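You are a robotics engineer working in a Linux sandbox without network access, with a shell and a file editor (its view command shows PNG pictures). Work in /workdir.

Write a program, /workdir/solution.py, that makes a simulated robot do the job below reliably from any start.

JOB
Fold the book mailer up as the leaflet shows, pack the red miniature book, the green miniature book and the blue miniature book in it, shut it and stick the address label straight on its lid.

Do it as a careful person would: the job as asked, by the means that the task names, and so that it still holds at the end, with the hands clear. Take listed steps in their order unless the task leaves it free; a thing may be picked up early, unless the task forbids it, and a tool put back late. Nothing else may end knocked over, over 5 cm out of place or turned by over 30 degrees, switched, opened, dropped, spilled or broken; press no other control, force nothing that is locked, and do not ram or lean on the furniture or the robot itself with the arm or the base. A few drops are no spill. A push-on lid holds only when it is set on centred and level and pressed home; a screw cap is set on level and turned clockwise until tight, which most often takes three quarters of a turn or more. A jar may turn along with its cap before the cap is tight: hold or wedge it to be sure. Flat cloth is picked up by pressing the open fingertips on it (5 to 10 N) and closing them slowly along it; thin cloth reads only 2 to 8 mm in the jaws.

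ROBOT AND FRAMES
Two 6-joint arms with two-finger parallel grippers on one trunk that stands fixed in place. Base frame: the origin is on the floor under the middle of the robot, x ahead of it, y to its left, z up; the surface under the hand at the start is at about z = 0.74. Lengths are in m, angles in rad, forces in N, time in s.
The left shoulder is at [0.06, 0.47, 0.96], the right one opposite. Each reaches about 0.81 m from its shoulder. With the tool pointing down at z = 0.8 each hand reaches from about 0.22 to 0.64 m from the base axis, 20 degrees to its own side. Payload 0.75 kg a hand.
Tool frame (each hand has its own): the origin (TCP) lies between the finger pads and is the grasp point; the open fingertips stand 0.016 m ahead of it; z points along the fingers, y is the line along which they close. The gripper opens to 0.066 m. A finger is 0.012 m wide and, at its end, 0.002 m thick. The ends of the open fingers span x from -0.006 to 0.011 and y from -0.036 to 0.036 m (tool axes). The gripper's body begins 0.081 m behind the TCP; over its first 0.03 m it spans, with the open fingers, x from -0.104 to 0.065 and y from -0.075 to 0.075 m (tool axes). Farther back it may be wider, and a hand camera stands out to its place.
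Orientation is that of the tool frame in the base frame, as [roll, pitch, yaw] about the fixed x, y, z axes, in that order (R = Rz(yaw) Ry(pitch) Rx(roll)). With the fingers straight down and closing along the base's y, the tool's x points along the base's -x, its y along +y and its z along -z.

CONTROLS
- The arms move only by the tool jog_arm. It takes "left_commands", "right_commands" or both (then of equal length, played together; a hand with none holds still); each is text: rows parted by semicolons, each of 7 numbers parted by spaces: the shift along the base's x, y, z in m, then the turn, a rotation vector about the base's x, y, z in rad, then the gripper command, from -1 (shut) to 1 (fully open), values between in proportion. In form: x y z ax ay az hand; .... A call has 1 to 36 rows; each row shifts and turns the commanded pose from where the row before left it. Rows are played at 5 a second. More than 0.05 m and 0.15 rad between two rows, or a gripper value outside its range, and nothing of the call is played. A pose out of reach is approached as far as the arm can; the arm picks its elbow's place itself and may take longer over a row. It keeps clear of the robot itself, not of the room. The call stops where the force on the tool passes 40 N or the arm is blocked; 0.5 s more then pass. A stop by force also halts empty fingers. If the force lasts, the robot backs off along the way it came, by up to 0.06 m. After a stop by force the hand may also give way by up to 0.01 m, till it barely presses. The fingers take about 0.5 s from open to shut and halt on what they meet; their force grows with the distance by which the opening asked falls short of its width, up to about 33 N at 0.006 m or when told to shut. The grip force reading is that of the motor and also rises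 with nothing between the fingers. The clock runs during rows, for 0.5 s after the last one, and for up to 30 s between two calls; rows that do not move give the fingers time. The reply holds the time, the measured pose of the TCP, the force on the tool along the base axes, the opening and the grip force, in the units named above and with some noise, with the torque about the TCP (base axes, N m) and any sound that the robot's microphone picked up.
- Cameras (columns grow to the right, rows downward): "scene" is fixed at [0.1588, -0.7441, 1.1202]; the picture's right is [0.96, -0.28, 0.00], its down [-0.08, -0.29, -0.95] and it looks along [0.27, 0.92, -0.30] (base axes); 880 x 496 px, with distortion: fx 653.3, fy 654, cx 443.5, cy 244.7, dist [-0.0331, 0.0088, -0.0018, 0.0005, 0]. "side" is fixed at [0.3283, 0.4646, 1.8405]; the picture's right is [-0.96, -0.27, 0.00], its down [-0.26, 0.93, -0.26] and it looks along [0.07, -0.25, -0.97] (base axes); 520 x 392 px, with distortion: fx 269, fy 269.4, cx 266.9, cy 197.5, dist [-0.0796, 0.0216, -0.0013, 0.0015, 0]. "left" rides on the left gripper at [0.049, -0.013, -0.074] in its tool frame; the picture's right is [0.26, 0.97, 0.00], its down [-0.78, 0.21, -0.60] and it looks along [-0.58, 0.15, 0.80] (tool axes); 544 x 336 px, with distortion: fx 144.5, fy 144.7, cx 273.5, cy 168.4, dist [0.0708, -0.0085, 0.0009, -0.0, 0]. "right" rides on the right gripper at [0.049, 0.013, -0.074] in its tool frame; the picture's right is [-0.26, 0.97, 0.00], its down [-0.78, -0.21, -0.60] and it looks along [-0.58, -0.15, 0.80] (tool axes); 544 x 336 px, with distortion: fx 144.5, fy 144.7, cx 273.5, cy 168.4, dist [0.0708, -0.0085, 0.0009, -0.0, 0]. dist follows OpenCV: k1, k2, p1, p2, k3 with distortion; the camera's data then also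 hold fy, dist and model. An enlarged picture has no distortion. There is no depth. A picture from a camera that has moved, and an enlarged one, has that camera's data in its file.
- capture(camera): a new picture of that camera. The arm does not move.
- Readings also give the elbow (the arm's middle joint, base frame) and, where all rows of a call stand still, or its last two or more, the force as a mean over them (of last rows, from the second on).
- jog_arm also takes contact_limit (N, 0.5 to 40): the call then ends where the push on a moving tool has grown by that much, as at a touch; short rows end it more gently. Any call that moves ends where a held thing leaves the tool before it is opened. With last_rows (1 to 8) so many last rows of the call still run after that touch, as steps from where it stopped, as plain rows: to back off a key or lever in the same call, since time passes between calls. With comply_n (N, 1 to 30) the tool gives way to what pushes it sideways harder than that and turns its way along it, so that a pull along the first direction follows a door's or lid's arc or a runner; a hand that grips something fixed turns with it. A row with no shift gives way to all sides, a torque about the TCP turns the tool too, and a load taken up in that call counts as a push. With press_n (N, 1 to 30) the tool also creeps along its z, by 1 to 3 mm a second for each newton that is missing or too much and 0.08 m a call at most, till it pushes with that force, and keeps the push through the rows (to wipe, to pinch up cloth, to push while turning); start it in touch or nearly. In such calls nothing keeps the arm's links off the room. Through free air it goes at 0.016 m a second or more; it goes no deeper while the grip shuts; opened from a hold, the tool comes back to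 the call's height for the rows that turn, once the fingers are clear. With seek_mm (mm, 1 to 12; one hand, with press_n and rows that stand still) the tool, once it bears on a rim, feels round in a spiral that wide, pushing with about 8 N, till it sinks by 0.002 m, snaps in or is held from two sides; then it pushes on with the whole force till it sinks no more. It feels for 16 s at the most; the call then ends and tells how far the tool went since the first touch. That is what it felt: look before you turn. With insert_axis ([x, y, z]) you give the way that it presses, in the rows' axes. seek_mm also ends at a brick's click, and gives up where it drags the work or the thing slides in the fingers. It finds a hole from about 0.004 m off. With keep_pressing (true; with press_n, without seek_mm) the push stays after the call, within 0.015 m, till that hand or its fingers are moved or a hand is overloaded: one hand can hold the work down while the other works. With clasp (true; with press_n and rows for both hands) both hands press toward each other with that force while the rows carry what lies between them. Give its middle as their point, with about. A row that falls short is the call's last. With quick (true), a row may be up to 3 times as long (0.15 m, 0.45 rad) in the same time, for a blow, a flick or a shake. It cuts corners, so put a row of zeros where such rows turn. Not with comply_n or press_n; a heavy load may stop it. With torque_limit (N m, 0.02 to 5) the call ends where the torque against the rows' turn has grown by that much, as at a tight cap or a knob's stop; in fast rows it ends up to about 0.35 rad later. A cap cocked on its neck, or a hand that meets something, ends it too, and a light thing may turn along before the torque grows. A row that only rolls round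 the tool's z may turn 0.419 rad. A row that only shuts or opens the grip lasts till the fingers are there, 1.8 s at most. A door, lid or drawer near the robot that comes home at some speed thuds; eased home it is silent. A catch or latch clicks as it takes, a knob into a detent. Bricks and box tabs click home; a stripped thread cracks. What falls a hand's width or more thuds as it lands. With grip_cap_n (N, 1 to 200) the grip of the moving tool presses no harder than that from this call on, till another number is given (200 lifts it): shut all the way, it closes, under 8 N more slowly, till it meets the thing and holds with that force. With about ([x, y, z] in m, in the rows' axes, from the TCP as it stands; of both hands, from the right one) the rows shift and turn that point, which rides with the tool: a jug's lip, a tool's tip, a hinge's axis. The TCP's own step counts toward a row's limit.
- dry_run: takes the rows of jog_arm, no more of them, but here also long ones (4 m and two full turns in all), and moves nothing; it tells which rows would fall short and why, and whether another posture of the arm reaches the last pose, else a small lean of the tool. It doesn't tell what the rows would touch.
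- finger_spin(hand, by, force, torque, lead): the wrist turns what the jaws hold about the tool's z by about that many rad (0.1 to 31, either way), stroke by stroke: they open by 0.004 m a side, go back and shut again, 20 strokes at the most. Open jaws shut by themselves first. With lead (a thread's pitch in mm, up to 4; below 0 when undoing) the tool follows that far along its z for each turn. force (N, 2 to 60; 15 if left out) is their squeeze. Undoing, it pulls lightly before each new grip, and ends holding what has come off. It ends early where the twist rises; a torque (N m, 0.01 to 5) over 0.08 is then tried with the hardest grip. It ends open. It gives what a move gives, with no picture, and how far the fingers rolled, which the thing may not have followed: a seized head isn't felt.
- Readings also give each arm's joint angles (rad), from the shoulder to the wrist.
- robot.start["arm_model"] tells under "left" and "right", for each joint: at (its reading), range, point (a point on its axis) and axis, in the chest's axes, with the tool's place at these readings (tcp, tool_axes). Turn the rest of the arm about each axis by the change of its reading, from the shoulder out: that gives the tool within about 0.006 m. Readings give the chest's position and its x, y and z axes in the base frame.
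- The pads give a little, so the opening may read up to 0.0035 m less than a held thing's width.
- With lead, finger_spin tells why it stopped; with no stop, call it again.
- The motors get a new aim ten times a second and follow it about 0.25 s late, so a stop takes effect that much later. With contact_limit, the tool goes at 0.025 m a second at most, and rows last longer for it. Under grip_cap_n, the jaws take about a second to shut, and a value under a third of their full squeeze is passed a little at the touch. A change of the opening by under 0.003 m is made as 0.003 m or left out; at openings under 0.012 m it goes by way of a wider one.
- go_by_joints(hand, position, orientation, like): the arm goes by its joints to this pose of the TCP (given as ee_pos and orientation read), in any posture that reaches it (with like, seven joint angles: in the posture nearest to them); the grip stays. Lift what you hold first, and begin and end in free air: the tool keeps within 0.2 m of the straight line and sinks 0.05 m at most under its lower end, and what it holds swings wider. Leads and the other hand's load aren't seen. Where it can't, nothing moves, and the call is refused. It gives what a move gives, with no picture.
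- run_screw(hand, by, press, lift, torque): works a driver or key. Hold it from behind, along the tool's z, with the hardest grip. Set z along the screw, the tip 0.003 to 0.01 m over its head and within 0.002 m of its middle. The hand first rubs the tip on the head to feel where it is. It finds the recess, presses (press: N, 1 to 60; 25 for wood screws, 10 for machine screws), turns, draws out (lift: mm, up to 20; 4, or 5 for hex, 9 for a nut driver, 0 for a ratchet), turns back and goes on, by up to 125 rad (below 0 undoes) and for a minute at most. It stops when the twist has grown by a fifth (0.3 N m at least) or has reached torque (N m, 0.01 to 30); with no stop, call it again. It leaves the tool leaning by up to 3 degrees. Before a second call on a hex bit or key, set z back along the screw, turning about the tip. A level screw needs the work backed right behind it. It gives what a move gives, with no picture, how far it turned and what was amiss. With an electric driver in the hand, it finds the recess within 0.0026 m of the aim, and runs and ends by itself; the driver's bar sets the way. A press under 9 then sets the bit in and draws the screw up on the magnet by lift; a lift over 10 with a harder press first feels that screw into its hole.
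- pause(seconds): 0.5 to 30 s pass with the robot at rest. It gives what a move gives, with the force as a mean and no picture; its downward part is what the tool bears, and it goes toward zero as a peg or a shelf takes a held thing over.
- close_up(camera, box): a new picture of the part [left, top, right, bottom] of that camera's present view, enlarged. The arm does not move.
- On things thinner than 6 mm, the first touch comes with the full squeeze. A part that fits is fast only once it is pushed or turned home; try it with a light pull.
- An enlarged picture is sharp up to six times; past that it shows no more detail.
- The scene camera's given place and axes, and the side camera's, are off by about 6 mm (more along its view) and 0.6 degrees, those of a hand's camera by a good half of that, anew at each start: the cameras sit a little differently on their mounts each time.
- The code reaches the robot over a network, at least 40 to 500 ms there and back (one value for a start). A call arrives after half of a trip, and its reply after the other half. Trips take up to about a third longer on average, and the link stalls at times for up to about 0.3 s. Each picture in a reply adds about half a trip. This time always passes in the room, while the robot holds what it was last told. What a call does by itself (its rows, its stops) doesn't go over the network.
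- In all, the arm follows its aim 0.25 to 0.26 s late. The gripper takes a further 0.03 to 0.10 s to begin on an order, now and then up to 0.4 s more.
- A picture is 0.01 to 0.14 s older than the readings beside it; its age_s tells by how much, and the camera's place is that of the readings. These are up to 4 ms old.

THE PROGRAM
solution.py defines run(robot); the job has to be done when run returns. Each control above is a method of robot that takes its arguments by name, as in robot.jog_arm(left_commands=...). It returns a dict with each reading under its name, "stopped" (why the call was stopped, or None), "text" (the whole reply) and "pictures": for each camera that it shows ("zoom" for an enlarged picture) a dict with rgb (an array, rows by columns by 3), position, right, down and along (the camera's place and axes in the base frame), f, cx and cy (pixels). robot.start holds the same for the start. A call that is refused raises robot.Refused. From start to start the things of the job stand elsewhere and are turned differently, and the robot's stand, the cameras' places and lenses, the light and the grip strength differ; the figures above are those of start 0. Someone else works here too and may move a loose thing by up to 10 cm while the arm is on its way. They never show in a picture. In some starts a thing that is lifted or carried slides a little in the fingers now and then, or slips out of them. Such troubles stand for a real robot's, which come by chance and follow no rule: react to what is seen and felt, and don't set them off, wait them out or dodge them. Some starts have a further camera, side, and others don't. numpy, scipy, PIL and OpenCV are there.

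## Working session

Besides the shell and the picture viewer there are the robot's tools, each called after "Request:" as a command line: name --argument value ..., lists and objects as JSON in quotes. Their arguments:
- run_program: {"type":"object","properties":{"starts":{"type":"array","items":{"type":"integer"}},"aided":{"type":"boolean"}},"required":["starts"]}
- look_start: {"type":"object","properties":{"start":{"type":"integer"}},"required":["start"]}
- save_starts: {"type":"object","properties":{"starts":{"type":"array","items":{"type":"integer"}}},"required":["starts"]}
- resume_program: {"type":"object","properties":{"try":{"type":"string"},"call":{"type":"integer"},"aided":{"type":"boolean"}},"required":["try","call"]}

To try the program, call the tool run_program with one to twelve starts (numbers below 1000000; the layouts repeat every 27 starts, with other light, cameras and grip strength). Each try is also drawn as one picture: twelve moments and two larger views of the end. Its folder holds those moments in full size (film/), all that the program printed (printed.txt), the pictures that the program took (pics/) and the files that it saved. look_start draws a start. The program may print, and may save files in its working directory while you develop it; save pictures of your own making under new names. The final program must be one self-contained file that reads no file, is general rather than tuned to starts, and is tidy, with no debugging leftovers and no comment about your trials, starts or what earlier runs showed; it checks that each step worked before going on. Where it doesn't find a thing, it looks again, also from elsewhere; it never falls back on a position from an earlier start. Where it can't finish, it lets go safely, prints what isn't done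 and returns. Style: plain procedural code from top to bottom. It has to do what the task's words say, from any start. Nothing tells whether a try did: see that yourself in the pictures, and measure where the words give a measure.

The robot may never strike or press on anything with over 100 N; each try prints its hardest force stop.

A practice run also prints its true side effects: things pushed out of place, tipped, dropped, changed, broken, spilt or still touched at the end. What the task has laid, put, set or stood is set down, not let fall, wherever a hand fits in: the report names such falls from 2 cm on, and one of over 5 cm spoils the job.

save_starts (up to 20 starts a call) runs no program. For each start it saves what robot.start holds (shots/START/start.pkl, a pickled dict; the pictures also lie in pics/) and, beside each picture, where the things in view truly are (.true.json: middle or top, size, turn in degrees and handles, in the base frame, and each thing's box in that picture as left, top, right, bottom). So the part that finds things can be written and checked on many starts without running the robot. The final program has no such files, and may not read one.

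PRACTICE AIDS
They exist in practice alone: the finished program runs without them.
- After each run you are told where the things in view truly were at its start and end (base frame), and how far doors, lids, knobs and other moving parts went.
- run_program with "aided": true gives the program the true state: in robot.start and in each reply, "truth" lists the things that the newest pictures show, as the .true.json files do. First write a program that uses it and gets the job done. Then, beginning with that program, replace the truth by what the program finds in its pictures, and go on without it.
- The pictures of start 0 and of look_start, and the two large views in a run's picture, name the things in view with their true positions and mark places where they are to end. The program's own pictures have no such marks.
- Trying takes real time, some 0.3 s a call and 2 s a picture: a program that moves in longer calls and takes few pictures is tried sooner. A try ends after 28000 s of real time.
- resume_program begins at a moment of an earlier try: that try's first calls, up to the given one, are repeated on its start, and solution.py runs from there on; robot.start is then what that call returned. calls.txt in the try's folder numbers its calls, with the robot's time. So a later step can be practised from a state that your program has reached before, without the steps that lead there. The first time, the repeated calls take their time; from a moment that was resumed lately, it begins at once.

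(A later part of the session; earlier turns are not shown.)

```bash
cd /workdir && cat dev/a_head.py dev/b_arm.py dev/c_shape.py dev/d_way.py
```

```text
import re

import numpy as np
import cv2
from scipy.ndimage import map_coordinates
from scipy.optimize import least_squares, minimize
from scipy.spatial import cKDTree
from scipy.spatial.transform import Rotation

MM = 0.001
TABLE = 0.74
HANDS = ('left', 'right')
SIDE = {'left': -1, 'right': 1}
OTHER = {'left': 'right', 'right': 'left'}
UP = np.array([0.0, 0.0, 1.0])


class Trouble(Exception):
    """A step that could not be completed."""


def turn(vector):
    """Rotation matrix of a rotation vector."""
    return cv2.Rodrigues(np.array(vector, float))[0]


def turn_of(matrix):
    return Rotation.from_matrix(matrix).as_rotvec()


def about_z(angle):
    return turn([0, 0, angle])


def unit(v):
    v = np.asarray(v, float)
    return v / np.linalg.norm(v, axis=-1, keepdims=True)


def cross(a, b):
    return a[..., [1, 2, 0]] * b[..., [2, 0, 1]] - a[..., [2, 0, 1]] * b[..., [1, 2, 0]]


# ---------------------------------------------------------------- arms

JOINTS = [0, 1, 3, 4, 5, 6]
TIP = np.array([0.0035, 0.0, 0.017])
OPEN = 0.066
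FRICTION = np.radians([0.22, 0.75, 0.5, 0.2, 0.25, 0.2])
SAG = np.radians([0.0, 0.125, 0.06, 0.2, 0.2, 0.0])
STIFFNESS = np.array([72.0, 235.0, 275.0, 45.0, 108.0, 10.0])
PIVOT = np.array([0.35, 0.0, TABLE])
FREE = np.zeros(3)
FULL_GRIP = 200
NO_LOAD = np.zeros((0, 4))
S = {}


def chain(hand, q):
    """Tool pose, joint points and joint axes that the motors' angles q stand for."""
    m = S['model'][hand]
    R, t, points, axes = np.eye(3), np.zeros(3), [], []
    for a, p, dq in zip(m['axis'], m['point'], q - m['at']):
        axes.append(R @ a)
        points.append(R @ p + t)
        r = turn(a * dq)
        t, R = t + R @ (p - r @ p), R @ r
    return R @ m['tcp'] + t, R @ m['tool'], np.array(points), np.array(axes)


def solve(hand, p, R, q):
    """Motor angles near q for a read pose; None where it is out of reach."""
    q = q.copy()
    for _ in range(60):
        P, Q, points, axes = chain(hand, q)
        e = np.r_[p - P, 0.2 * turn_of(R @ Q.T)]
        if np.abs(e).max() < 2e-6:
            return q
        J = np.c_[cross(axes, P - points), 0.2 * axes].T
        dq = np.linalg.solve(J.T @ J + 1e-7 * np.eye(6), J.T @ e)
        q += dq * min(1.0, 0.3 / np.abs(dq).max())
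    return None


def true_pose(hand, q, cal=None):
    """Tool pose at the motor angles q, corrected by the calibration."""
    cal = S['cal'][hand] if cal is None else cal
    p, R = chain(hand, q + cal[:6])[:2]
    B = turn(cal[9:12])
    return B @ (p - PIVOT) + PIVOT + cal[6:9], B @ R


def true_solve(hand, p, R, q):
    cal = S['cal'][hand]
    B = turn(cal[9:12])
    q = solve(hand, B.T @ (p - PIVOT - cal[6:9]) + PIVOT, B.T @ R, q + cal[:6])
    if q is None:
        return None
    q -= cal[:6]
    low, high = S['model'][hand]['range'].T
    return q if np.all((q > low + 0.03) & (q < high - 0.03)) else None


def weight_torque(hand, q):
    p, R, points, axes = chain(hand, q)
    masses = [(0.8, (points[1] + points[2]) / 2, 1), (0.85, points[3], 2), (0.25, points[4], 3),
              (0.7, p - 0.11 * R[:, 2] - 0.015 * R[:, 0], 5)]
    torque = np.zeros(6)
    for mass, centre, last in masses:
        torque[:last + 1] += (cross(centre - points, -9.8 * mass * UP) * axes).sum(1)[:last + 1]
    return torque


def take_readings(reply):
    S['reply'] = reply
    for hand in HANDS:
        p = np.array(reply[hand + '_ee_pos'])
        R = Rotation.from_euler('xyz', reply[hand + '_orientation']).as_matrix()
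        q = np.array(reply[hand + '_joint angles'])[JOINTS]
        fine = solve(hand, p, R, q)
        S['q'][hand] = fine if fine is not None and np.abs(fine - q).max() < 0.01 else q
        S['read'][hand] = (p, R)


def start_arms(robot):
    start = robot.start
    S.update(robot=robot, model={}, q={}, read={}, aim={}, command={}, way={}, trim={}, cal={}, grip={}, cap={}, push={},
             load={}, pinch={}, reset=set(), unsure=set())
    for hand in HANDS:
        m = start['arm_model'][hand]
        U, _, V = np.linalg.svd(np.array(m['tool_axes']).T)
        chest = np.array(start['chest position']).round(3)
        S['model'][hand] = dict(axis=unit(np.array(m['axis'])[JOINTS]), point=np.array(m['point'])[JOINTS] + chest,
                                at=np.array(m['at'])[JOINTS], range=np.array(m['range'])[JOINTS],
                                tcp=np.array(m['tcp']) + chest, tool=U @ V)
        S['cal'][hand] = np.zeros(18)
        S['way'][hand] = np.zeros(6)
        S['trim'][hand] = np.zeros((2, 6))
        S['grip'][hand], S['cap'][hand], S['push'][hand], S['load'][hand] = OPEN, FULL_GRIP, FREE, NO_LOAD
    take_readings(start)


def jump(hand, q):
    """Go to the motor angles q by the joints, through free air."""
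    p, R = chain(hand, q)[:2]
    like = np.zeros(7)
    like[JOINTS] = q
    take_readings(S['robot'].go_by_joints(hand=hand, position=p.tolist(), like=like.tolist(),
                                          orientation=Rotation.from_matrix(R).as_euler('xyz').tolist()))
    S['command'][hand], S['aim'][hand] = (p, R), q.copy()
    S['way'][hand] = np.zeros(6)


def levers(hand, q):
    """Joint torques for each newton that the fingertips push with, along the base's axes."""
    p, R, points, axes = chain(hand, q)
    return cross(axes, p + R @ TIP - points)


def lead(hand, q, way, push):
    """How far the command has to lead the angles q against weight and friction, and to push."""
    trim = S['trim'][hand]
    return (-SAG * weight_torque(hand, q) + way * FRICTION + (trim[1] * (1 + way) + trim[0] * (1 - way)) / 2
            + levers(hand, q) @ push / STIFFNESS)


def felt(hand):
    """The push of the fingertips, reckoned from how far the joints lag behind their command."""
    q = S['q'][hand]
    command = solve(hand, *S['command'][hand], q)
    torque = (command - q - lead(hand, q, S['way'][hand], np.zeros(3))) * STIFFNESS
    noise = STIFFNESS * FRICTION
    return np.linalg.lstsq(levers(hand, q) / noise[:, None], torque / noise, rcond=None)[0]


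def row_text(hand, q, gap, push):
    """One row of a jog, from where the command stands to the motor angles q."""
    S['way'][hand] = np.clip(S['way'][hand] + (q - S['aim'][hand]) / np.radians(0.08), -1, 1)
    p, R = chain(hand, q + lead(hand, q, S['way'][hand], push))[:2]
    p0, R0 = S['command'][hand]
    shift, spin = p - p0, turn_of(R @ R0.T)
    part = 1 / max(1.0, np.linalg.norm(shift) / 0.049, np.linalg.norm(spin) / 0.149)
    shift, spin = (shift * part).round(6), (spin * part).round(6)
    S['command'][hand], S['aim'][hand] = (p0 + shift, turn(spin) @ R0), q
    S['grip'][hand], S['push'][hand] = gap, push
    return ' '.join('%.6f' % x for x in [*shift, *spin, 2 * gap / OPEN - 1])


def play(tracks, **options):
    """Play rows of (motor angles, opening, push) for one hand or both; returns why it stopped, or None."""
    count, first = max(len(rows) for rows in tracks.values()), 0
    while first < count:
        part = range(first, min(count, first + 36))
        playing = dict(tracks)
        for hand in S['reset'] if not options else ():
            playing.setdefault(hand, [(S['aim'][hand], S['grip'][hand], S['push'][hand])])
        reply = S['robot'].jog_arm(**{hand + '_commands': ';'.join(row_text(hand, *rows[min(k, len(rows) - 1)]) for k in part)
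                                      for hand, rows in playing.items()}, **options)
        take_readings(reply)
        S['reset'] -= set(playing)
        short = [hand for hand in playing if hand + ' hand out of reach' in reply['text']]
        why = reply['stopped'] or (short and 'the %s hand falls short' % short[0]) or None
        for hand in (HANDS if reply['stopped'] else short):
            S['command'][hand] = S['read'][hand]
            S['unsure'].add(hand)
            if hand in tracks or hand in short:
                S['aim'][hand], S['way'][hand], S['push'][hand] = S['q'][hand].copy(), np.zeros(6), FREE
            else:
                S['reset'].add(hand)
        if why and 'left the tool' in why:
            first += int(re.search(r'row (\d+)', why).group(1))
            first -= first == count and len(part) > 1
        elif why:
            return why
        else:
            first += 36
    return None


def recover(hand):
    """In free air after a stop: give the arm a command that is known exactly."""
    if hand in S['unsure']:
        q = S['q'][hand].copy()
        try:
            jump(hand, q + lead(hand, q, np.zeros(6), FREE))
        except S['robot'].Refused as refusal:
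            print('   refused', refusal)
            return
        S['aim'][hand], S['push'][hand] = q, FREE
        S['unsure'].discard(hand)


def settle(hands, within=0.7 * MM, tries=3):
    """In free air: correct the commands until the hands stand where they were sent."""
    for attempt in range(tries + 1):
        late = {}
        for hand in hands:
            aim, q = S['aim'][hand], S['q'][hand]
            miss = aim - q
            for j in np.flatnonzero(np.abs(S['way'][hand]) > 0.99):
                S['trim'][hand][int(S['way'][hand][j] > 0), j] += np.clip(0.7 * miss[j], -0.006, 0.006)
            if np.linalg.norm(chain(hand, aim)[0] - chain(hand, q)[0]) > within and attempt < tries:
                S['way'][hand] = np.where(np.abs(miss) > np.radians(0.06), np.sign(miss), S['way'][hand])
                late[hand] = [(aim, S['grip'][hand], FREE)] * 2
        if not late or play(late):
            return


def glide(hand, poses, speed=0.04, spin=0.5):
    """Rows that lead in straight lines through true tool poses (place, axes, opening, push), at speed m/s."""
    q = S['aim'][hand]
    p0, R0 = true_pose(hand, q)
    gap0, push0 = S['grip'][hand], S['push'][hand]
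    rows = []
    for p, R, gap, push in poses:
        swing = turn_of(R @ R0.T)
        n = max(1, int(np.ceil(5 * max(np.linalg.norm(p - p0) / speed, np.linalg.norm(swing) / spin,
                                       np.linalg.norm(push - push0) / 30) - 0.01)))
        for f in np.arange(1, n + 1) / n:
            q = true_solve(hand, p0 + f * (p - p0), turn(f * swing) @ R0, q)
            if q is None:
                raise Trouble('the %s hand cannot reach %s' % (hand, np.round(p, 3)))
            rows.append((q, gap0 + f * (gap - gap0), push0 + f * (push - push0)))
        p0, R0, gap0, push0 = p, R, gap, push
    return rows


def posture(hand, p, R):
    """Motor angles for a true tool pose, with the wrist bent downward."""
    shoulder = S['model'][hand]['point'][1]
    wrist = p - 0.2 * R[:, 2] - shoulder
    best = None
    for roll in (0.0, 1.3, -1.3):
        for twist in (0.0, 2.0, -2.0):
            seed = np.array([np.arctan2(wrist[1], wrist[0]) * SIDE[hand], 0.3, 1.4, roll, 1.0, twist])
            q = true_solve(hand, p, R, seed)
            if q is not None and q[4] > 0 and (best is None or abs(q[3]) < abs(best[3]) - 0.01):
                best = q
        if best is not None:
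            return best
    raise Trouble('the %s hand cannot reach %s' % (hand, np.round(p, 3)))


def swing(hand, q0, q1, gap):
    """Rows through free air: the tool goes straight while the wrist's joints turn evenly."""
    p0, p = true_pose(hand, q0)[0], true_pose(hand, q1)[0]
    fine = []
    for f in np.linspace(0, 1, 25):
        q = q0 + f * (q1 - q0)
        for _ in range(3):
            P, _, points, axes = chain(hand, q)
            J = cross(axes, P - points)[:3].T
            e = p0 + f * (p - p0) - true_pose(hand, q)[0]
            q[:3] += np.linalg.solve(J.T @ J + 1e-4 * np.eye(3), J.T @ e)
        fine.append(q)
    fine = np.array(fine)
    poses = [chain(hand, q)[:2] for q in fine]
    cost = [max(np.linalg.norm(b[0] - a[0]) / 0.03, np.linalg.norm(turn_of(b[1] @ a[1].T)) / 0.125, np.abs(dq).max() / 0.2)
            for a, b, dq in zip(poses, poses[1:], np.diff(fine, axis=0))]
    run = np.r_[0, np.cumsum(cost)] + np.arange(25) * 1e-6
    n = int(np.ceil(run[-1]))
    marks = np.r_[np.arange(1, n) / n, 1 - 0.4 / n, 1 - 0.1 / n, 1] * run[-1]
    return [(np.array([np.interp(m, run, fine[:, j]) for j in range(6)]), gap, FREE) for m in marks]


def pointing(azimuth, lean, roll=0.0):
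    """Tool axes: fingers down, leaning toward the azimuth, rolled about themselves (degrees)."""
    a, l, r = np.radians([azimuth, lean, roll])
    return about_z(a) @ turn([0, -l, 0]) @ np.diag([-1.0, 1.0, -1.0]) @ about_z(r)


# ---------------------------------------------------------------- the mailer's shape

HALF = 1.5 * MM


def make_panels():
    """The die-cut's panels, flat: u to the right, v toward the lid, in the card's middle plane."""
    panels = {}

    def add(name, parent, pivot, axis, outline):
        panels[name] = dict(parent=parent, pivot=np.array([*pivot, 0]) * MM, axis=np.array(axis, float),
                            outline=np.array(outline, float) * MM)

    def mirrored(half):
        return half + [(-u, v) for u, v in half[::-1]]

    notch = [(10.8 * np.cos(a), -114.3 + 11 * np.sin(a)) for a in np.radians([0, 30, 60, 88])]
    corner = [(64.3 + 23 * np.sin(a), 248 + 23 * np.cos(a)) for a in np.radians([0, 22.5, 45, 67.5, 90])]
    add('base', None, (0, 51.5), (-1, 0, 0), mirrored([(103.2, 51.5), (103.2, -51.5)]))
    add('front', 'base', (0, -51.5), (-1, 0, 0), mirrored([(100.2, -51.5), (100.2, -114.3)] + notch))
    add('back', 'base', (0, 51.5), (1, 0, 0), mirrored([(100.2, 114.6), (100.2, 51.5)]))
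    add('lid', 'back', (0, 114.6), (1, 0, 0), mirrored([(92.3, 214.3), (92.3, 114.6)]))
    add('tuck', 'lid', (0, 214.3), (1, 0, 0), mirrored(corner + [(87.3, 214.3)]))
    ear = [(100, 112.6), (122.8, 111), (147.3, 96.7), (147.3, 59.3), (143.4, 55), (100, 54.2)]
    for side, s in SIDE.items():
        for name, parent, outline in [
                ('back ear', 'back', ear),
                ('front ear', 'front', [(u, -v) for u, v in ear[::-1]]),
                ('outer', 'base', [(103.2, 51.5), (110, 52.9), (166.4, 52.9), (166.4, -52.9), (110, -52.9), (103.2, -51.5)]),
                ('top', side + ' outer', [(166.4, 48.7), (173.1, 48.7), (173.1, -48.7), (166.4, -48.7)]),
                ('inner', side + ' top', [(173.1, 48.6), (234.2, 45.7), (234.2, -45.7), (173.1, -48.6)]),
                ('wing', 'lid', [(92.1, 207.8), (146, 188.8), (146, 160), (138.4, 148), (128.5, 135), (118.6, 126.3),
                                 (110.2, 121.4), (100.2, 118.2), (92.1, 117.4)])]:
            add(side + ' ' + name, parent, (s * outline[0][0], 0), (0, -s, 0), [(s * u, v) for u, v in outline][::s])
    return panels


PANELS = make_panels()


def panel_frames(folds):
    """For each panel, the rotation and shift that take its flat points to where the folds put them."""
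    frames = {}
    for name, panel in PANELS.items():
        R, t = frames.get(panel['parent'], (np.eye(3), np.zeros(3)))
        r = turn(panel['axis'] * np.radians(folds.get(name, 0.0)))
        frames[name] = (R @ r, t + R @ (panel['pivot'] - r @ panel['pivot']))
    return frames


def box_frame(place=None):
    x, y, yaw = S['box'] if place is None else place
    return np.array([x, y, TABLE + HALF]), about_z(yaw)


def panel_points(outline, step=10 * MM):
    """Points that cover a flat panel."""
    x, y = np.meshgrid(*[np.arange(a, b, step) for a, b in zip(outline.min(0), outline.max(0))])
    inside = [p for p in np.c_[x.ravel(), y.ravel()] if cv2.pointPolygonTest(outline.astype('f4'), tuple(p), False) > 0]
    edges = [a + f * (b - a) for a, b in zip(outline, np.roll(outline, -1, 0))
             for f in np.arange(0, 1, step / np.linalg.norm(b - a))]
    return np.pad(np.array(inside + edges), ((0, 0), (0, 1)))


def panel_chart():
    """Which panel lies at each millimetre of the flat blank, whose base is at the chart's middle."""
    chart = np.full((601, 601), -1, 'i2')
    for k, panel in enumerate(PANELS.values()):
        cv2.fillPoly(chart, [np.round((panel['outline'] / MM + 300) * 16).astype('i4')], k, shift=4)
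    return chart


def panel_edges():
    """Points along the panels' edges: place, outward normal, own panel, and the panel beyond (-1 for none)."""
    edges = []
    for k, panel in enumerate(PANELS.values()):
        for a, b in zip(panel['outline'], np.roll(panel['outline'], -1, 0)):
            n = max(1, int(np.linalg.norm(b - a) / (4 * MM)))
            out = unit([a[1] - b[1], b[0] - a[0]])
            for x in a + (np.arange(n)[:, None] + 0.5) / n * (b - a):
                beyond = max(CHART[tuple(np.round(x / MM + d * out + 300).astype(int)[::-1])] for d in (2, 4))
                edges.append(([*x, 0], [*out, 0], k, beyond))
    return [np.array(column) for column in zip(*edges)]


def riders(name):
    """The panels that a crease carries along."""
    return [name] + [rider for child, panel in PANELS.items() if panel['parent'] == name for rider in riders(child)]


COVER = {name: panel_points(panel['outline']) for name, panel in PANELS.items()}
CHART = panel_chart()
EDGE, EDGE_OUT, EDGE_PANEL, EDGE_BEYOND = panel_edges()
CARRIES = np.array([[other in riders(name) for other in PANELS] for name in PANELS])


def card_points(folds):
    """Points all over the folded mailer, in its own axes."""
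    return np.concatenate([COVER[name] @ R.T + t for name, (R, t) in panel_frames(folds).items()])


# ---------------------------------------------------------------- ways through free air

FINGER_BALLS = np.array([(3.5, 1.5, 13, 5), (3.5, 5, 2, 9), (2, 10, -14, 15), (0, 14, -38, 23), (0, 14, -62, 24)]) * MM
HAND_BALLS = np.array([(0, y, -86, 25) for y in (-58, -29, 0, 29, 58)] + [
    (54, 0, -80, 27), (-55, 0, -115, 33), (-88, 0, -115, 33), (0, 0, -130, 50), (0, 0, -190, 38)]) * MM
ROBOT_STAND = dict(place=np.array([-0.13, 0.0, 0.0]), size=np.array([0.6, 1.6, 0.09]))


def tool_balls(gap):
    """The fingers and the gripper's body as balls in the tool's axes: x, y, z, radius."""
    finger = FINGER_BALLS + [0, gap / 2, 0, 0]
    return np.r_[finger, finger * [1, -1, 1, 1], HAND_BALLS]


def balls(hand, q, gap):
    """The hand with what it holds and the forearm as balls: middles and radii."""
    p, R = true_pose(hand, q)
    joints = chain(hand, q)[2]
    local = np.r_[tool_balls(gap), S['load'][hand]]
    forearm = joints[2] + np.linspace(0, 0.85, 7)[:, None] * (joints[4] - joints[2])
    return np.r_[p + local[:, :3] @ R.T, forearm], np.r_[local[:, 3], [0.032] * 7]


def to_thing(points, thing):
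    """Distances of points from an upright box that stands on the table."""
    x, y, yaw = thing['place']
    d = np.abs((points - [x, y, TABLE]) @ about_z(yaw)) - thing['size'] * [0.5, 0.5, 1]
    return np.linalg.norm(np.maximum(d, 0), axis=-1) + np.minimum(d.max(-1), 0)


def clearances(hand, rows):
    """For each row, how far the arm is from the mailer, the other arm, the table and what stands there."""
    middles, radii = map(np.array, zip(*[balls(hand, q, gap) for q, gap, _ in rows]))
    other, sizes = balls(OTHER[hand], S['aim'].get(OTHER[hand], S['q'][OTHER[hand]]), S['grip'][OTHER[hand]])
    o, B = box_frame()
    card = card_points(S['folds']) @ B.T + o
    gaps = [cKDTree(card).query(middles)[0] - 3 * MM, middles[..., 2] - TABLE, to_thing(middles, ROBOT_STAND) - 10 * MM,
            (np.linalg.norm(middles[..., None, :] - other, axis=-1) - sizes).min(-1) - 5 * MM]
    return (np.min(gaps + [to_thing(middles, thing) for thing in S['things'].values()], 0) - radii).min(1)


def route(hand, p, R, gap=None):
    """Rows to a tool pose: straight if that is clear, else by way of places higher up or farther out."""
    gap = S['grip'][hand] if gap is None else gap
    q0, q1 = S['aim'][hand], posture(hand, p, R)
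    ends = clearances(hand, [(q0, S['grip'][hand], FREE), (q1, gap, FREE)])

    def asides(q):
        P, Q = true_pose(hand, q)
        out = np.array([0, -SIDE[hand], 0.3])
        ways = [(0.0, q)]
        for shift in (0.04 * UP, -0.05 * Q[:, 2], 0.09 * UP, 0.1 * out, 0.15 * UP, 0.1 * out + 0.1 * UP, 0.2 * out,
                      0.18 * out + 0.14 * UP, 0.08 * UP - [0.08, 0, 0]):
            ways.append((np.linalg.norm(shift), true_solve(hand, P + shift, Q, q)))
        return [(length, aside) for length, aside in ways if aside is not None and aside[4] > 0.05]

    def margin(rows, first, last):
        """The least room to spare, where less is asked close to the ends of the way."""
        places = np.array([chain(hand, q)[0] for q, _, _ in rows])
        asked = [15 * MM + 0 * places[:, 0]]
        for q, room, counts in ((q0, ends[0], first), (q1, ends[1], last)):
            asked += [room - 3 * MM + 0.15 * np.linalg.norm(places - chain(hand, q)[0], axis=1)] * counts
        return (clearances(hand, rows) - np.min(asked, 0)).min()

    best = (-np.inf, None)
    for _, a, b in sorted(((da + db, a, b) for da, a in asides(q0) for db, b in asides(q1)), key=lambda way: way[0]):
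        stops = [q0] + [a] * (a is not q0) + [b] * (b is not q1) + [q1]
        rows = [row for start, end in zip(stops, stops[1:]) for row in swing(hand, start, end, gap)]
        room = margin(rows, 1, 1)
        if room > best[0] + 1 * MM:
            best = (room, rows)
        if room >= 0:
            break
    if best[0] < 0:
        print('   tight route', hand, best[0] / MM, ends / MM)
    return best[1]


def go(targets, exact=False):
    """Move the hands one after the other through free air to (place, axes[, opening])."""
    for hand, target in targets.items():
        recover(hand)
        stopped = play({hand: route(hand, *target[:3])})
        if stopped:
            raise Trouble(stopped)
    if exact:
        settle(list(targets))


def move(hand, *poses, **pace):
    """Lead a hand in straight lines through poses."""
    stopped = play({hand: glide(hand, poses, **pace)})
    if stopped:
        raise Trouble(stopped)


def press(hand, *poses, **pace):
    """Lead a hand through poses that press on something; a stop by force only shows that it presses."""
    play({hand: glide(hand, poses, **pace)})


def jaws(hand):
    return S['reply'][hand + '_finger_gap'] / MM


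def limit_grip(hand, force):
    if S['cap'][hand] != force:
        play({hand: [(S['aim'][hand], S['grip'][hand], S['push'][hand])]}, grip_cap_n=force)
        S['cap'][hand] = force


def drawn_back(target, by):
    """A pose drawn back along the fingers by so many mm."""
    return target[0] - by * MM * target[1][:, 2], target[1], target[2], FREE


def aimed(hand):
    return (*true_pose(hand, S['aim'][hand]), S['grip'][hand], FREE)


def withdraw(hand, by):
    move(hand, drawn_back(aimed(hand), by), speed=0.12)


def unload(*hands, rise=18):
    """Take the push off the fingertips, then lift them straight up."""
    rows = {}
    for hand in hands:
        p, R, gap, _ = aimed(hand)
        p = np.r_[true_pose(hand, S['q'][hand])[0][:2], p[2]]
        rows[hand] = glide(hand, [(p + height * MM * UP, R, gap, FREE) for height in (0, 4, rise)], 0.1)
    play(rows)


def let_go(hand, gap=40, by=60):
    """Take the push off, open the fingers and draw them back."""
    p, R, grip, _ = aimed(hand)
    move(hand, (p, R, grip, FREE), *[(p, R, gap * MM, FREE)] * 3)
    withdraw(hand, by + 30 * (S['pinch'].pop(hand, None) == 'back'))


# ---------------------------------------------------------------- poses on the mailer
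# Steps are written for the right hand, in mm from the middle of the base, and mirrored for the left.


def own_side(hand, place=None):
    """The mailer's origin on the table and its axes, mirrored so that u points to this hand's side."""
    o, B = box_frame(place)
    return o - HALF * UP, B * [SIDE[hand], 1, 1]


def pose(hand, point, axes, gap=0.0, finger=0, push=(0, 0, 0), place=None):
    """Tool pose with the fingertips (or one of them) at a point (u, v, height) on the hand's own side."""
    o, B = own_side(hand, place)
    R = B @ axes
    return (o + B @ np.array(point, float) * MM - R @ (TIP + [0, finger * gap * MM / 2, 0]), R * [1, SIDE[hand], 1],
            gap * MM, B @ np.array(push, float))


def tip_of(hand, target, finger=0):
    o, B = own_side(hand)
    return B.T @ (target[0] + target[1] @ (TIP + [0, SIDE[hand] * finger * target[2] / 2, 0]) - o) / MM


def tip(hand, finger=0):
    """Where the fingertips (or one of them) are: u, v and height in mm, on the hand's own side."""
    return tip_of(hand, (*true_pose(hand, S['q'][hand]), S['grip'][hand]), finger)


def lower_finger(axes):
    return -np.sign(axes[2, 1])


def swung(name, angle, point):
    """Where a point (u, v, height in mm) of the flat blank gets to as one crease folds, and the turn."""
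    panel = PANELS[name]
    r, pivot = turn(panel['axis'] * np.radians(angle)), (panel['pivot'] + HALF * UP) / MM
    return pivot + r @ (np.array(point, float) - pivot), r


def facing(along, closing):
    """Tool axes with the fingers along one direction and closing as nearly as possible along another."""
    z = unit(along)
    x = unit(cross(np.asarray(closing, float), z))
    return np.array([x, cross(z, x), z]).T


def follow(hand, path, start, end, finger=0, speed=0.05, within=1.0, stray=None):
    """Lead a fingertip along path(angle) until it has truly come to the end; False if it does not."""
    goal = tip_of(hand, path(end), finger)
    tangent = tip_of(hand, path(end + 0.5), finger) - tip_of(hand, path(end - 0.5), finger)
    aim = end
    for _ in range(5):
        move(hand, *[path(a) for a in np.linspace(start, aim, 2 + int(abs(aim - start) / 6))[1:]], speed=speed)
        miss = goal - tip(hand, finger)
        lag = miss @ tangent / (tangent @ tangent)
        if stray is not None and miss @ stray < -1:
            return False
        if lag < within:
            return True
        start, aim = aim, min(aim + 1.3 * lag, end + 35)
    return lag < 3 * within
```

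```bash
cd /workdir && cat dev/i_place.py dev/j_fold.py
```

```text
# ---------------------------------------------------------------- keeping track of the mailer and making room for a step

PLACES = np.stack(np.meshgrid(np.arange(0.29, 0.445, 0.01), np.arange(-0.12, 0.245, 0.01),
                              np.radians(np.arange(-125, -54, 5))), -1).reshape(-1, 3)
AMPLE = 18 * MM
SLIDING = pointing(160, 15)


def fold(name):
    return S['folds'].get(name, 0.0)


def expect(folds):
    S['folds'] = {**S['folds'], **folds}


def distance(a, b):
    """How far the mailer's parts travel between two places."""
    return np.linalg.norm((a - b)[..., :2], axis=-1) + 0.13 * np.abs((a - b)[..., 2])


def locate(*loose):
    """Look at the mailer with the hands' cameras; the named creases may stand anywhere. Returns how far it has moved."""
    o, B = box_frame()
    around = (np.r_[card_points(S['folds']), card_points({}) * 0.6] * 1.15) @ B.T + o
    pics = [look(hand, around) for hand in HANDS]
    before = S['box']
    S['box'], S['folds'] = estimate(pics, loose)
    return distance(before, S['box'])


def confirm(*loose):
    """Look again just before touching the mailer."""
    if locate(*loose) > 20 * MM:
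        raise Trouble('the mailer has been moved')


def parked(hand, place=None):
    return pose(hand, (200, -20, 170), pointing(180, 35, 0), 66, place=place)


def park(*hands):
    """Wait beside the mailer, looking at it, out of the other hand's way."""
    for hand in hands:
        if hand in S['pinch']:
            let_go(hand)
        if np.linalg.norm(parked(hand)[0] - aimed(hand)[0]) > 25 * MM or S['grip'][hand] < OPEN / 2:
            go({hand: parked(hand)})


def ease(hand, p, R):
    """How far tool poses lie within the arm's reach and the wrist's range, as a length."""
    wrist = p - 0.2 * R[..., 2] - S['model'][hand]['point'][1]
    span = np.linalg.norm(wrist, axis=-1)
    rise = np.arcsin(wrist[..., 2] / span) + np.arccos(np.clip((0.306 ** 2 + span ** 2 - 0.3 ** 2) / (0.612 * span), -1, 1))
    forearm = unit(wrist - 0.306 * (np.cos(rise)[..., None] * unit(wrist * [1, 1, 0]) + np.sin(rise)[..., None] * UP))
    bend = np.degrees(np.arccos((forearm * R[..., 2]).sum(-1)))
    twist = np.degrees(np.arccos(np.clip((unit(cross(forearm, R[..., 2])) * R[..., 1]).sum(-1), -1, 1)))
    return np.min([0.59 - span, (np.degrees(rise) - 10.7) * 4 * MM, (bend - 12) * 2 * MM, (172 - twist) * 2 * MM], 0)


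def at_places(points, places):
    """Points given in the mailer's axes, for each place of the mailer."""
    B = Rotation.from_euler('z', places[:, 2:]).as_matrix()
    return points @ B.transpose(0, 2, 1) + np.c_[places[:, :2], np.full(len(places), TABLE + HALF)][:, None]


def thinned(points, cell):
    return points[np.unique((points / cell).round(), axis=0, return_index=True)[1]]


def hands_room(stances, places):
    """For each place of the mailer, the least room that the hands have in the stances (hand, pose) on it."""
    o, B = box_frame()
    room, low = np.full(len(places), np.inf), []
    for hand, (p, R, gap, _) in stances:
        frame = at_places(np.r_[[p - o], p - o + R.T] @ B, places)
        room = np.minimum(room, ease(hand, frame[:, 0], (frame[:, 1:] - frame[:, :1]).transpose(0, 2, 1)))
        low += [[*(p - o + R @ ball[:3]) @ B, ball[3]] for ball in tool_balls(gap)]
    low = thinned(np.array([ball for ball in low if ball[2] - ball[3] < 0.11]), 12 * MM)
    within = room > -AMPLE
    middles = at_places(low[:, :3], places[within])
    gaps = [to_thing(middles, ROBOT_STAND) - 12 * MM] + [to_thing(middles, thing) for thing in S['things'].values()]
    room[within] = np.minimum(room[within], (np.min(gaps, 0) - low[:, 3]).min(1))
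    return room


def card_room(places):
    """For each place of the mailer, its distance from the other things."""
    frames = panel_frames(S['folds']).values()
    edges = np.concatenate([EDGE[EDGE_PANEL == k] @ R.T + t for k, (R, t) in enumerate(frames)])
    points = at_places(thinned(edges[edges[:, 2] < 0.1], 20 * MM), places)
    return np.min([to_thing(points, thing).min(1) for thing in [ROBOT_STAND, *S['things'].values()]], 0)


def on_front(hand, u, height=34, force=0, gap=0, v=-51.5, place=None):
    """The pose that pinches the front wall."""
    return pose(hand, (u, v, height), facing(pointing(180, 25)[:, 2], (0, 1, 0)), gap, push=(0, 0, -force), place=place)


def pinch_stances(hand, u):
    return [(hand, on_front(hand, u, 85, 0, 44)), (hand, on_front(hand, u, gap=44))]


def steady_front(hand, u):
    """Pinch the front wall upright and press the mailer onto the table with it."""
    if S['pinch'].get(hand) == u:
        return
    park(OTHER[hand])
    if hand in S['pinch']:
        let_go(hand)

    def over(height):
        return on_front(hand, u, height, 0, 44, swung('front', fold('front'), (0, -114, 0))[0][1])

    go({hand: over(90)}, True)
    confirm('front')
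    move(hand, over(85), over(55), on_front(hand, u, gap=44), speed=0.08)
    move(hand, *[on_front(hand, u, gap=gap) for gap in (25, 8, 0, 0, 0)], on_front(hand, u, force=10))
    if jaws(hand) < 1.2:
        raise Trouble('the front wall is not between the fingers')
    S['pinch'][hand] = u
    expect({'front': 90})


def carry(hand, u, target):
    """Draw the mailer to another place by its pinched front wall."""
    start, idle = S['box'], OTHER[hand]
    steady_front(hand, u)
    go({idle: parked(idle, max(start, target, key=lambda place: -SIDE[idle] * place[1]))})
    move(hand, *[on_front(hand, u, 37, place=start + part * (target - start)) for part in np.linspace(0, 1, 6)],
         on_front(hand, u, place=target), on_front(hand, u, force=10, place=target), speed=0.08)
    S['box'] = target
    park(idle)


def on_flap(hand, height, force=0, place=None):
    point = (85, 0, height + 62) if fold('lid') > 70 else (135, 83, height) if fold('back') < 8 else (135, 20, height)
    return pose(hand, point, SLIDING, push=(0, 0, -force), place=place)


def slide(target):
    """Slide the mailer over the table with a fingertip on a flat flap at either side, or on either end of the shut lid."""
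    def together(*stages):
        if play({hand: glide(hand, [on_flap(hand, *stage) for stage in stages]) for hand in HANDS}):
            raise Trouble('the mailer does not slide')

    go({hand: on_flap(hand, 20 + fold('base')) for hand in HANDS}, True)
    confirm()
    start = S['box']
    far = distance(start, target)
    together((20, 0), (5, 0), (3.5, 6))
    together(*[(3.5, 6, start + part * (target - start)) for part in np.linspace(0, 1 + 6 * MM / max(far, 0.02), 2 + int(far / 0.007))[1:]])
    S['box'] = target
    expect({'base': 0})
    unload(*HANDS, rise=30)


def best_place(stances, moving):
    """The place with most room for the stances that is near, square and free to go to: its merit, room and the place."""
    places = np.r_[[S['box']], PLACES[PLACES[:, 0] > S['nearest']]]
    room = hands_room(stances, places)
    room[1:] = np.minimum(room[1:], hands_room(moving, places[1:]) + AMPLE / 2)
    chosen = np.r_[0, 1 + np.argsort(-room[1:])[:2500]]
    places, clear = places[chosen], card_room(places[chosen])
    room = np.minimum(room[chosen], clear)
    merit = np.minimum(room, AMPLE) - 0.025 * distance(places, S['box']) - 0.015 * np.abs(places[:, 2] + np.pi / 2)
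    merit[0] += 7 * MM
    for k in np.argsort(-merit):
        if card_room(places[0] + np.linspace(0, 1, 8)[:, None] * (places[k] - places[0])).min() >= min(clear[0], 8 * MM) - MM:
            return merit[k], room[k], places[k] if k else None


def bring(stances, hands, u=52):
    """Move the mailer to where one of the hands has room for a step with stances(hand); returns that hand."""
    for _ in range(4):
        plans = []
        for hand in hands:
            movers = [OTHER[hand], hand] if fold('front') > 60 and fold('lid') < 70 else [None]
            movers.sort(key=lambda mover: mover and hands_room(pinch_stances(mover, u), S['box'][None])[0] < 0)
            moving = pinch_stances(movers[0], u) if movers[0] else [(each, on_flap(each, 4)) for each in HANDS]
            plans.append((*best_place(stances(hand), moving), hand, movers[0]))
        _, room, target, hand, mover = max(plans, key=lambda plan: plan[0])
        print('   plan', stances.__name__, hand, '%.0f' % (room / MM), None if target is None else (target * [1000, 1000, 57.3]).round())  # DEV
        if target is None:
            break
        carry(mover, u, target) if mover else slide(target)
        locate('base')
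    return hand


# ---------------------------------------------------------------- the front and back walls

ON_LID, ON_BASE = pointing(140, 20, 20), pointing(130, 22, -40)
AT_EDGE, UNDER = pointing(172, 14, 90), pointing(180, 55, 90)
LOWER = lower_finger(UNDER)
TIPPING, BEHIND_FRONT, ON_FLAP = pointing(188, 28, 85), pointing(94, 39, -90), pointing(180, 8, 170)


def hold(hand, u, v, axes, brace=(0, 0), gap=0):
    """Press the mailer onto the table with the fingertips."""
    move(hand, pose(hand, (u, v, 6), axes, gap), pose(hand, (u, v, 3.5), axes, gap, push=(0, 0, -3)), speed=0.06)
    for force in (18, 13, 8):
        if not play({hand: glide(hand, [pose(hand, (u, v, 3.5), axes, gap, push=(*brace, -force))])}):
            break
    expect({'base': 0})


def at_wing(hand, angle, push=0.0, out=0.0, down=0.0, above=0.0):
    """The pose with a fingertip against the edge of the wing, as that rises."""
    x, r = swung('right wing', angle, (146 + out, 174, above))
    return pose(hand, x, AT_EDGE, 36, LOWER, -push * r[:, 0] - down * UP)


def under_wing(hand, u, height):
    return pose(hand, (u, 180, height), UNDER, 66, LOWER)


def under_lid(hand, angle):
    x, r = swung('back', angle, (86, 180, 0))
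    return pose(hand, x, facing(pointing(180, 55 + 15 * min(1, angle / 45))[:, 2], -LOWER * r[:, 2]), 66, LOWER)


def back_stances(hand):
    holder = OTHER[hand]
    return [(holder, pose(holder, (75, 170, 3), ON_LID)), (holder, pose(holder, (20, -10, 3), ON_BASE))] + [
        (hand, target) for target in (at_wing(hand, 0, out=7), under_wing(hand, 154, 2), under_lid(hand, 5), under_lid(hand, 45),
                                      under_lid(hand, 92), drawn_back(under_lid(hand, 45), 75))]


def lift_wing(hand):
    """Bend the flat wing up a little by friction: a fingertip on the table presses on its edge, then rises with it."""
    holder, wing = OTHER[hand], hand + ' wing'
    go({holder: pose(holder, (75, 170, 20), ON_LID), hand: at_wing(hand, 0, out=9, above=12)}, True)
    confirm()
    move(holder, pose(holder, (75, 170, 15), ON_LID))
    hold(holder, 75, 170, ON_LID, brace=(-3, 0))
    for force in (9, 11, 13):
        locate()
        move(hand, at_wing(hand, 0, out=4, above=3), at_wing(hand, 0, 0, 3, 2), at_wing(hand, 0, 3, 0, 3), at_wing(hand, 0, force, 0, 2), speed=0.02)
        follow(hand, lambda angle: at_wing(hand, angle, force), 0, 23, LOWER, speed=0.02, stray=np.array([-1 / 7, 0, 0]))
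        move(hand, at_wing(hand, 12, 4), at_wing(hand, 8, out=8), at_wing(hand, 0, out=12, above=12), speed=0.03)
        expect({wing: 9})
        locate(wing)
        if fold(wing) > 6.5:
            return unload(holder)
    raise Trouble('the wing does not lift')


def raise_back():
    """Get a finger under the lid by its wing and swing lid and back wall up."""
    hand = bring(back_stances, [hand for hand in HANDS if fold(hand + ' wing') > 6.5] or HANDS)
    holder = OTHER[hand]
    if fold(hand + ' wing') < 6.5:
        lift_wing(hand)
    go({hand: under_wing(hand, 158, 12), holder: pose(holder, (20, -10, 20), ON_BASE)}, True)
    hold(holder, 20, -10, ON_BASE)
    confirm()
    move(hand, under_wing(hand, 151, 4), under_wing(hand, 148, 2), under_wing(hand, 136, 2), speed=0.02)
    move(hand, under_wing(hand, 86, 3))
    move(hand, *[under_lid(hand, angle) for angle in (*np.linspace(5, 92, 12), 75, 60, 45)], speed=0.08)
    expect({'back': 35})
    withdraw(hand, 75)
    unload(holder, rise=40)
    park(*HANDS)
    locate('back', 'base')


def on_back(hand, angle):
    return pose(hand, swung('back', angle, (65, 92, 4))[0], TIPPING)


def behind_front(hand, v, height, force=0):
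    return pose(hand, (30, v, height), BEHIND_FRONT, 66, 1, (0, 0, -force))


def under_front(hand, angle, force=0):
    return behind_front(hand, *swung('front', angle, (0, -102, 0))[0][1:], force)


def round_lid(hand, angle, u=78, wider=0):
    """The pose that has the lid between the fingers, from the side."""
    x = swung('back', angle, (u, 145, max(0, u - 92) * 0.12 - wider / 2))[0]
    r = swung('back', min(angle, 142), x)[1]
    return pose(hand, x, facing(pointing(180, np.interp(angle, [90, 140], [54, 38]))[:, 2], r[:, 2]),
                np.interp(angle, [110, 140], [14, 22]) + wider, -1)


def crease_stances(hand):
    holder = OTHER[hand]
    return [(holder, pose(holder, (195, 0, height), ON_FLAP, 60)) for height in (3, 90)] + [
        (hand, round_lid(hand, *x)) for x in [(42, 165, 36), (34,), (90,), (125,), (160,), (76, 165, 26)]]


def front_stances(hand):
    holder = OTHER[hand]
    return crease_stances(holder) + [
        (holder, target) for target in (on_back(holder, 69), on_back(holder, 15), pose(holder, (55, 0, 3), TIPPING))] + [
        (hand, target) for target in (behind_front(hand, -116, 80), behind_front(hand, -92, 4), under_front(hand, 100), under_front(hand, 155))]


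def raise_front():
    """Tip the base up by pressing the back wall down, set it down with a finger under the front wall, and crease that."""
    hand = bring(front_stances, HANDS)
    holder, back = OTHER[hand], fold('back')
    go({holder: on_back(holder, back + 35 - fold('base')), hand: behind_front(hand, -116, 80 + fold('base'))}, True)
    confirm('base')
    if fold('front') < 30:
        if fold('base') < 10:
            move(holder, *[on_back(holder, angle) for angle in np.linspace(back + 5, back - 19, 4)], speed=0.06)
        move(hand, behind_front(hand, -112, 35), behind_front(hand, -100, 10), behind_front(hand, -92, 4), speed=0.08)
        move(holder, on_back(holder, back + 5), speed=0.08)
    else:
        move(hand, behind_front(hand, -122, 30), under_front(hand, 20), speed=0.08)
    move(holder, pose(holder, (55, 12, 50), TIPPING), pose(holder, (55, 0, 30), TIPPING), speed=0.08)
    hold(holder, 55, 0, TIPPING)
    expect({'front': max(15, fold('front'))})
    locate()
    follow(hand, lambda angle: under_front(hand, angle), 30, 100, 1, speed=0.06, within=5)
    move(hand, *[under_front(hand, angle) for angle in (80, 60, 48)], speed=0.08)
    unload(holder, rise=10)
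    hold(holder, 55, 33, TIPPING)
    follow(hand, lambda angle: under_front(hand, angle), 50, 128, 1, speed=0.06, within=3)
    move(holder, pose(holder, (55, 33, 3.5), TIPPING, push=(0, 0, -8)))
    press(hand, *[under_front(hand, *x) for x in [(140, 5), (148, 10), (156, 11), (163, 13), (163, 13)]])
    move(hand, *[under_front(hand, angle) for angle in (145, 120, 100, 80, 60)], behind_front(hand, -115, 80), speed=0.1)
    expect({'front': 92, 'left front ear': -40, 'right front ear': -40})
    go({hand: pose(hand, (150, -70, 110), pointing(140, 20, 0), 60)})
    locate('front', 'left front ear', 'right front ear')
    if fold('front') > 60:
        crease_back(holder)
    else:
        unload(holder, rise=90)
        park(*HANDS)


def crease_back(hand=None):
    """Take the lid between the fingers and fold the back wall well past upright; the hand, if named, now holds the base down."""
    holding = hand is not None
    if not holding:
        hand = bring(crease_stances, HANDS)
        park(*HANDS)
    holder = OTHER[hand]
    go({holder: pose(holder, (195, 0, 90), ON_FLAP, 60)})
    hold(holder, 195, 0, ON_FLAP, gap=60)
    if holding:
        unload(hand, rise=90)
    go({hand: pose(hand, (170, 40, 110), pointing(180, 40, 90), 50)})
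    go({hand: round_lid(hand, fold('back') + 8, 165, 36)}, True)
    confirm('back')
    back = fold('back')
    move(hand, round_lid(hand, back, 155, 36), round_lid(hand, back, 78, 36), round_lid(hand, back), speed=0.08)
    follow(hand, lambda angle: round_lid(hand, angle), back, 152, -1, speed=0.08)
    move(hand, *[round_lid(hand, angle) for angle in np.linspace(135, 78, 8)], round_lid(hand, 76, 78, 26), round_lid(hand, 76, 165, 26), speed=0.1)
    expect({'back': 80, 'lid': 5, hand + ' wing': -15, 'left back ear': -13, 'right back ear': -13})
    unload(holder, rise=60)
    park(*HANDS)
    locate('back', 'front', hand + ' wing')
```

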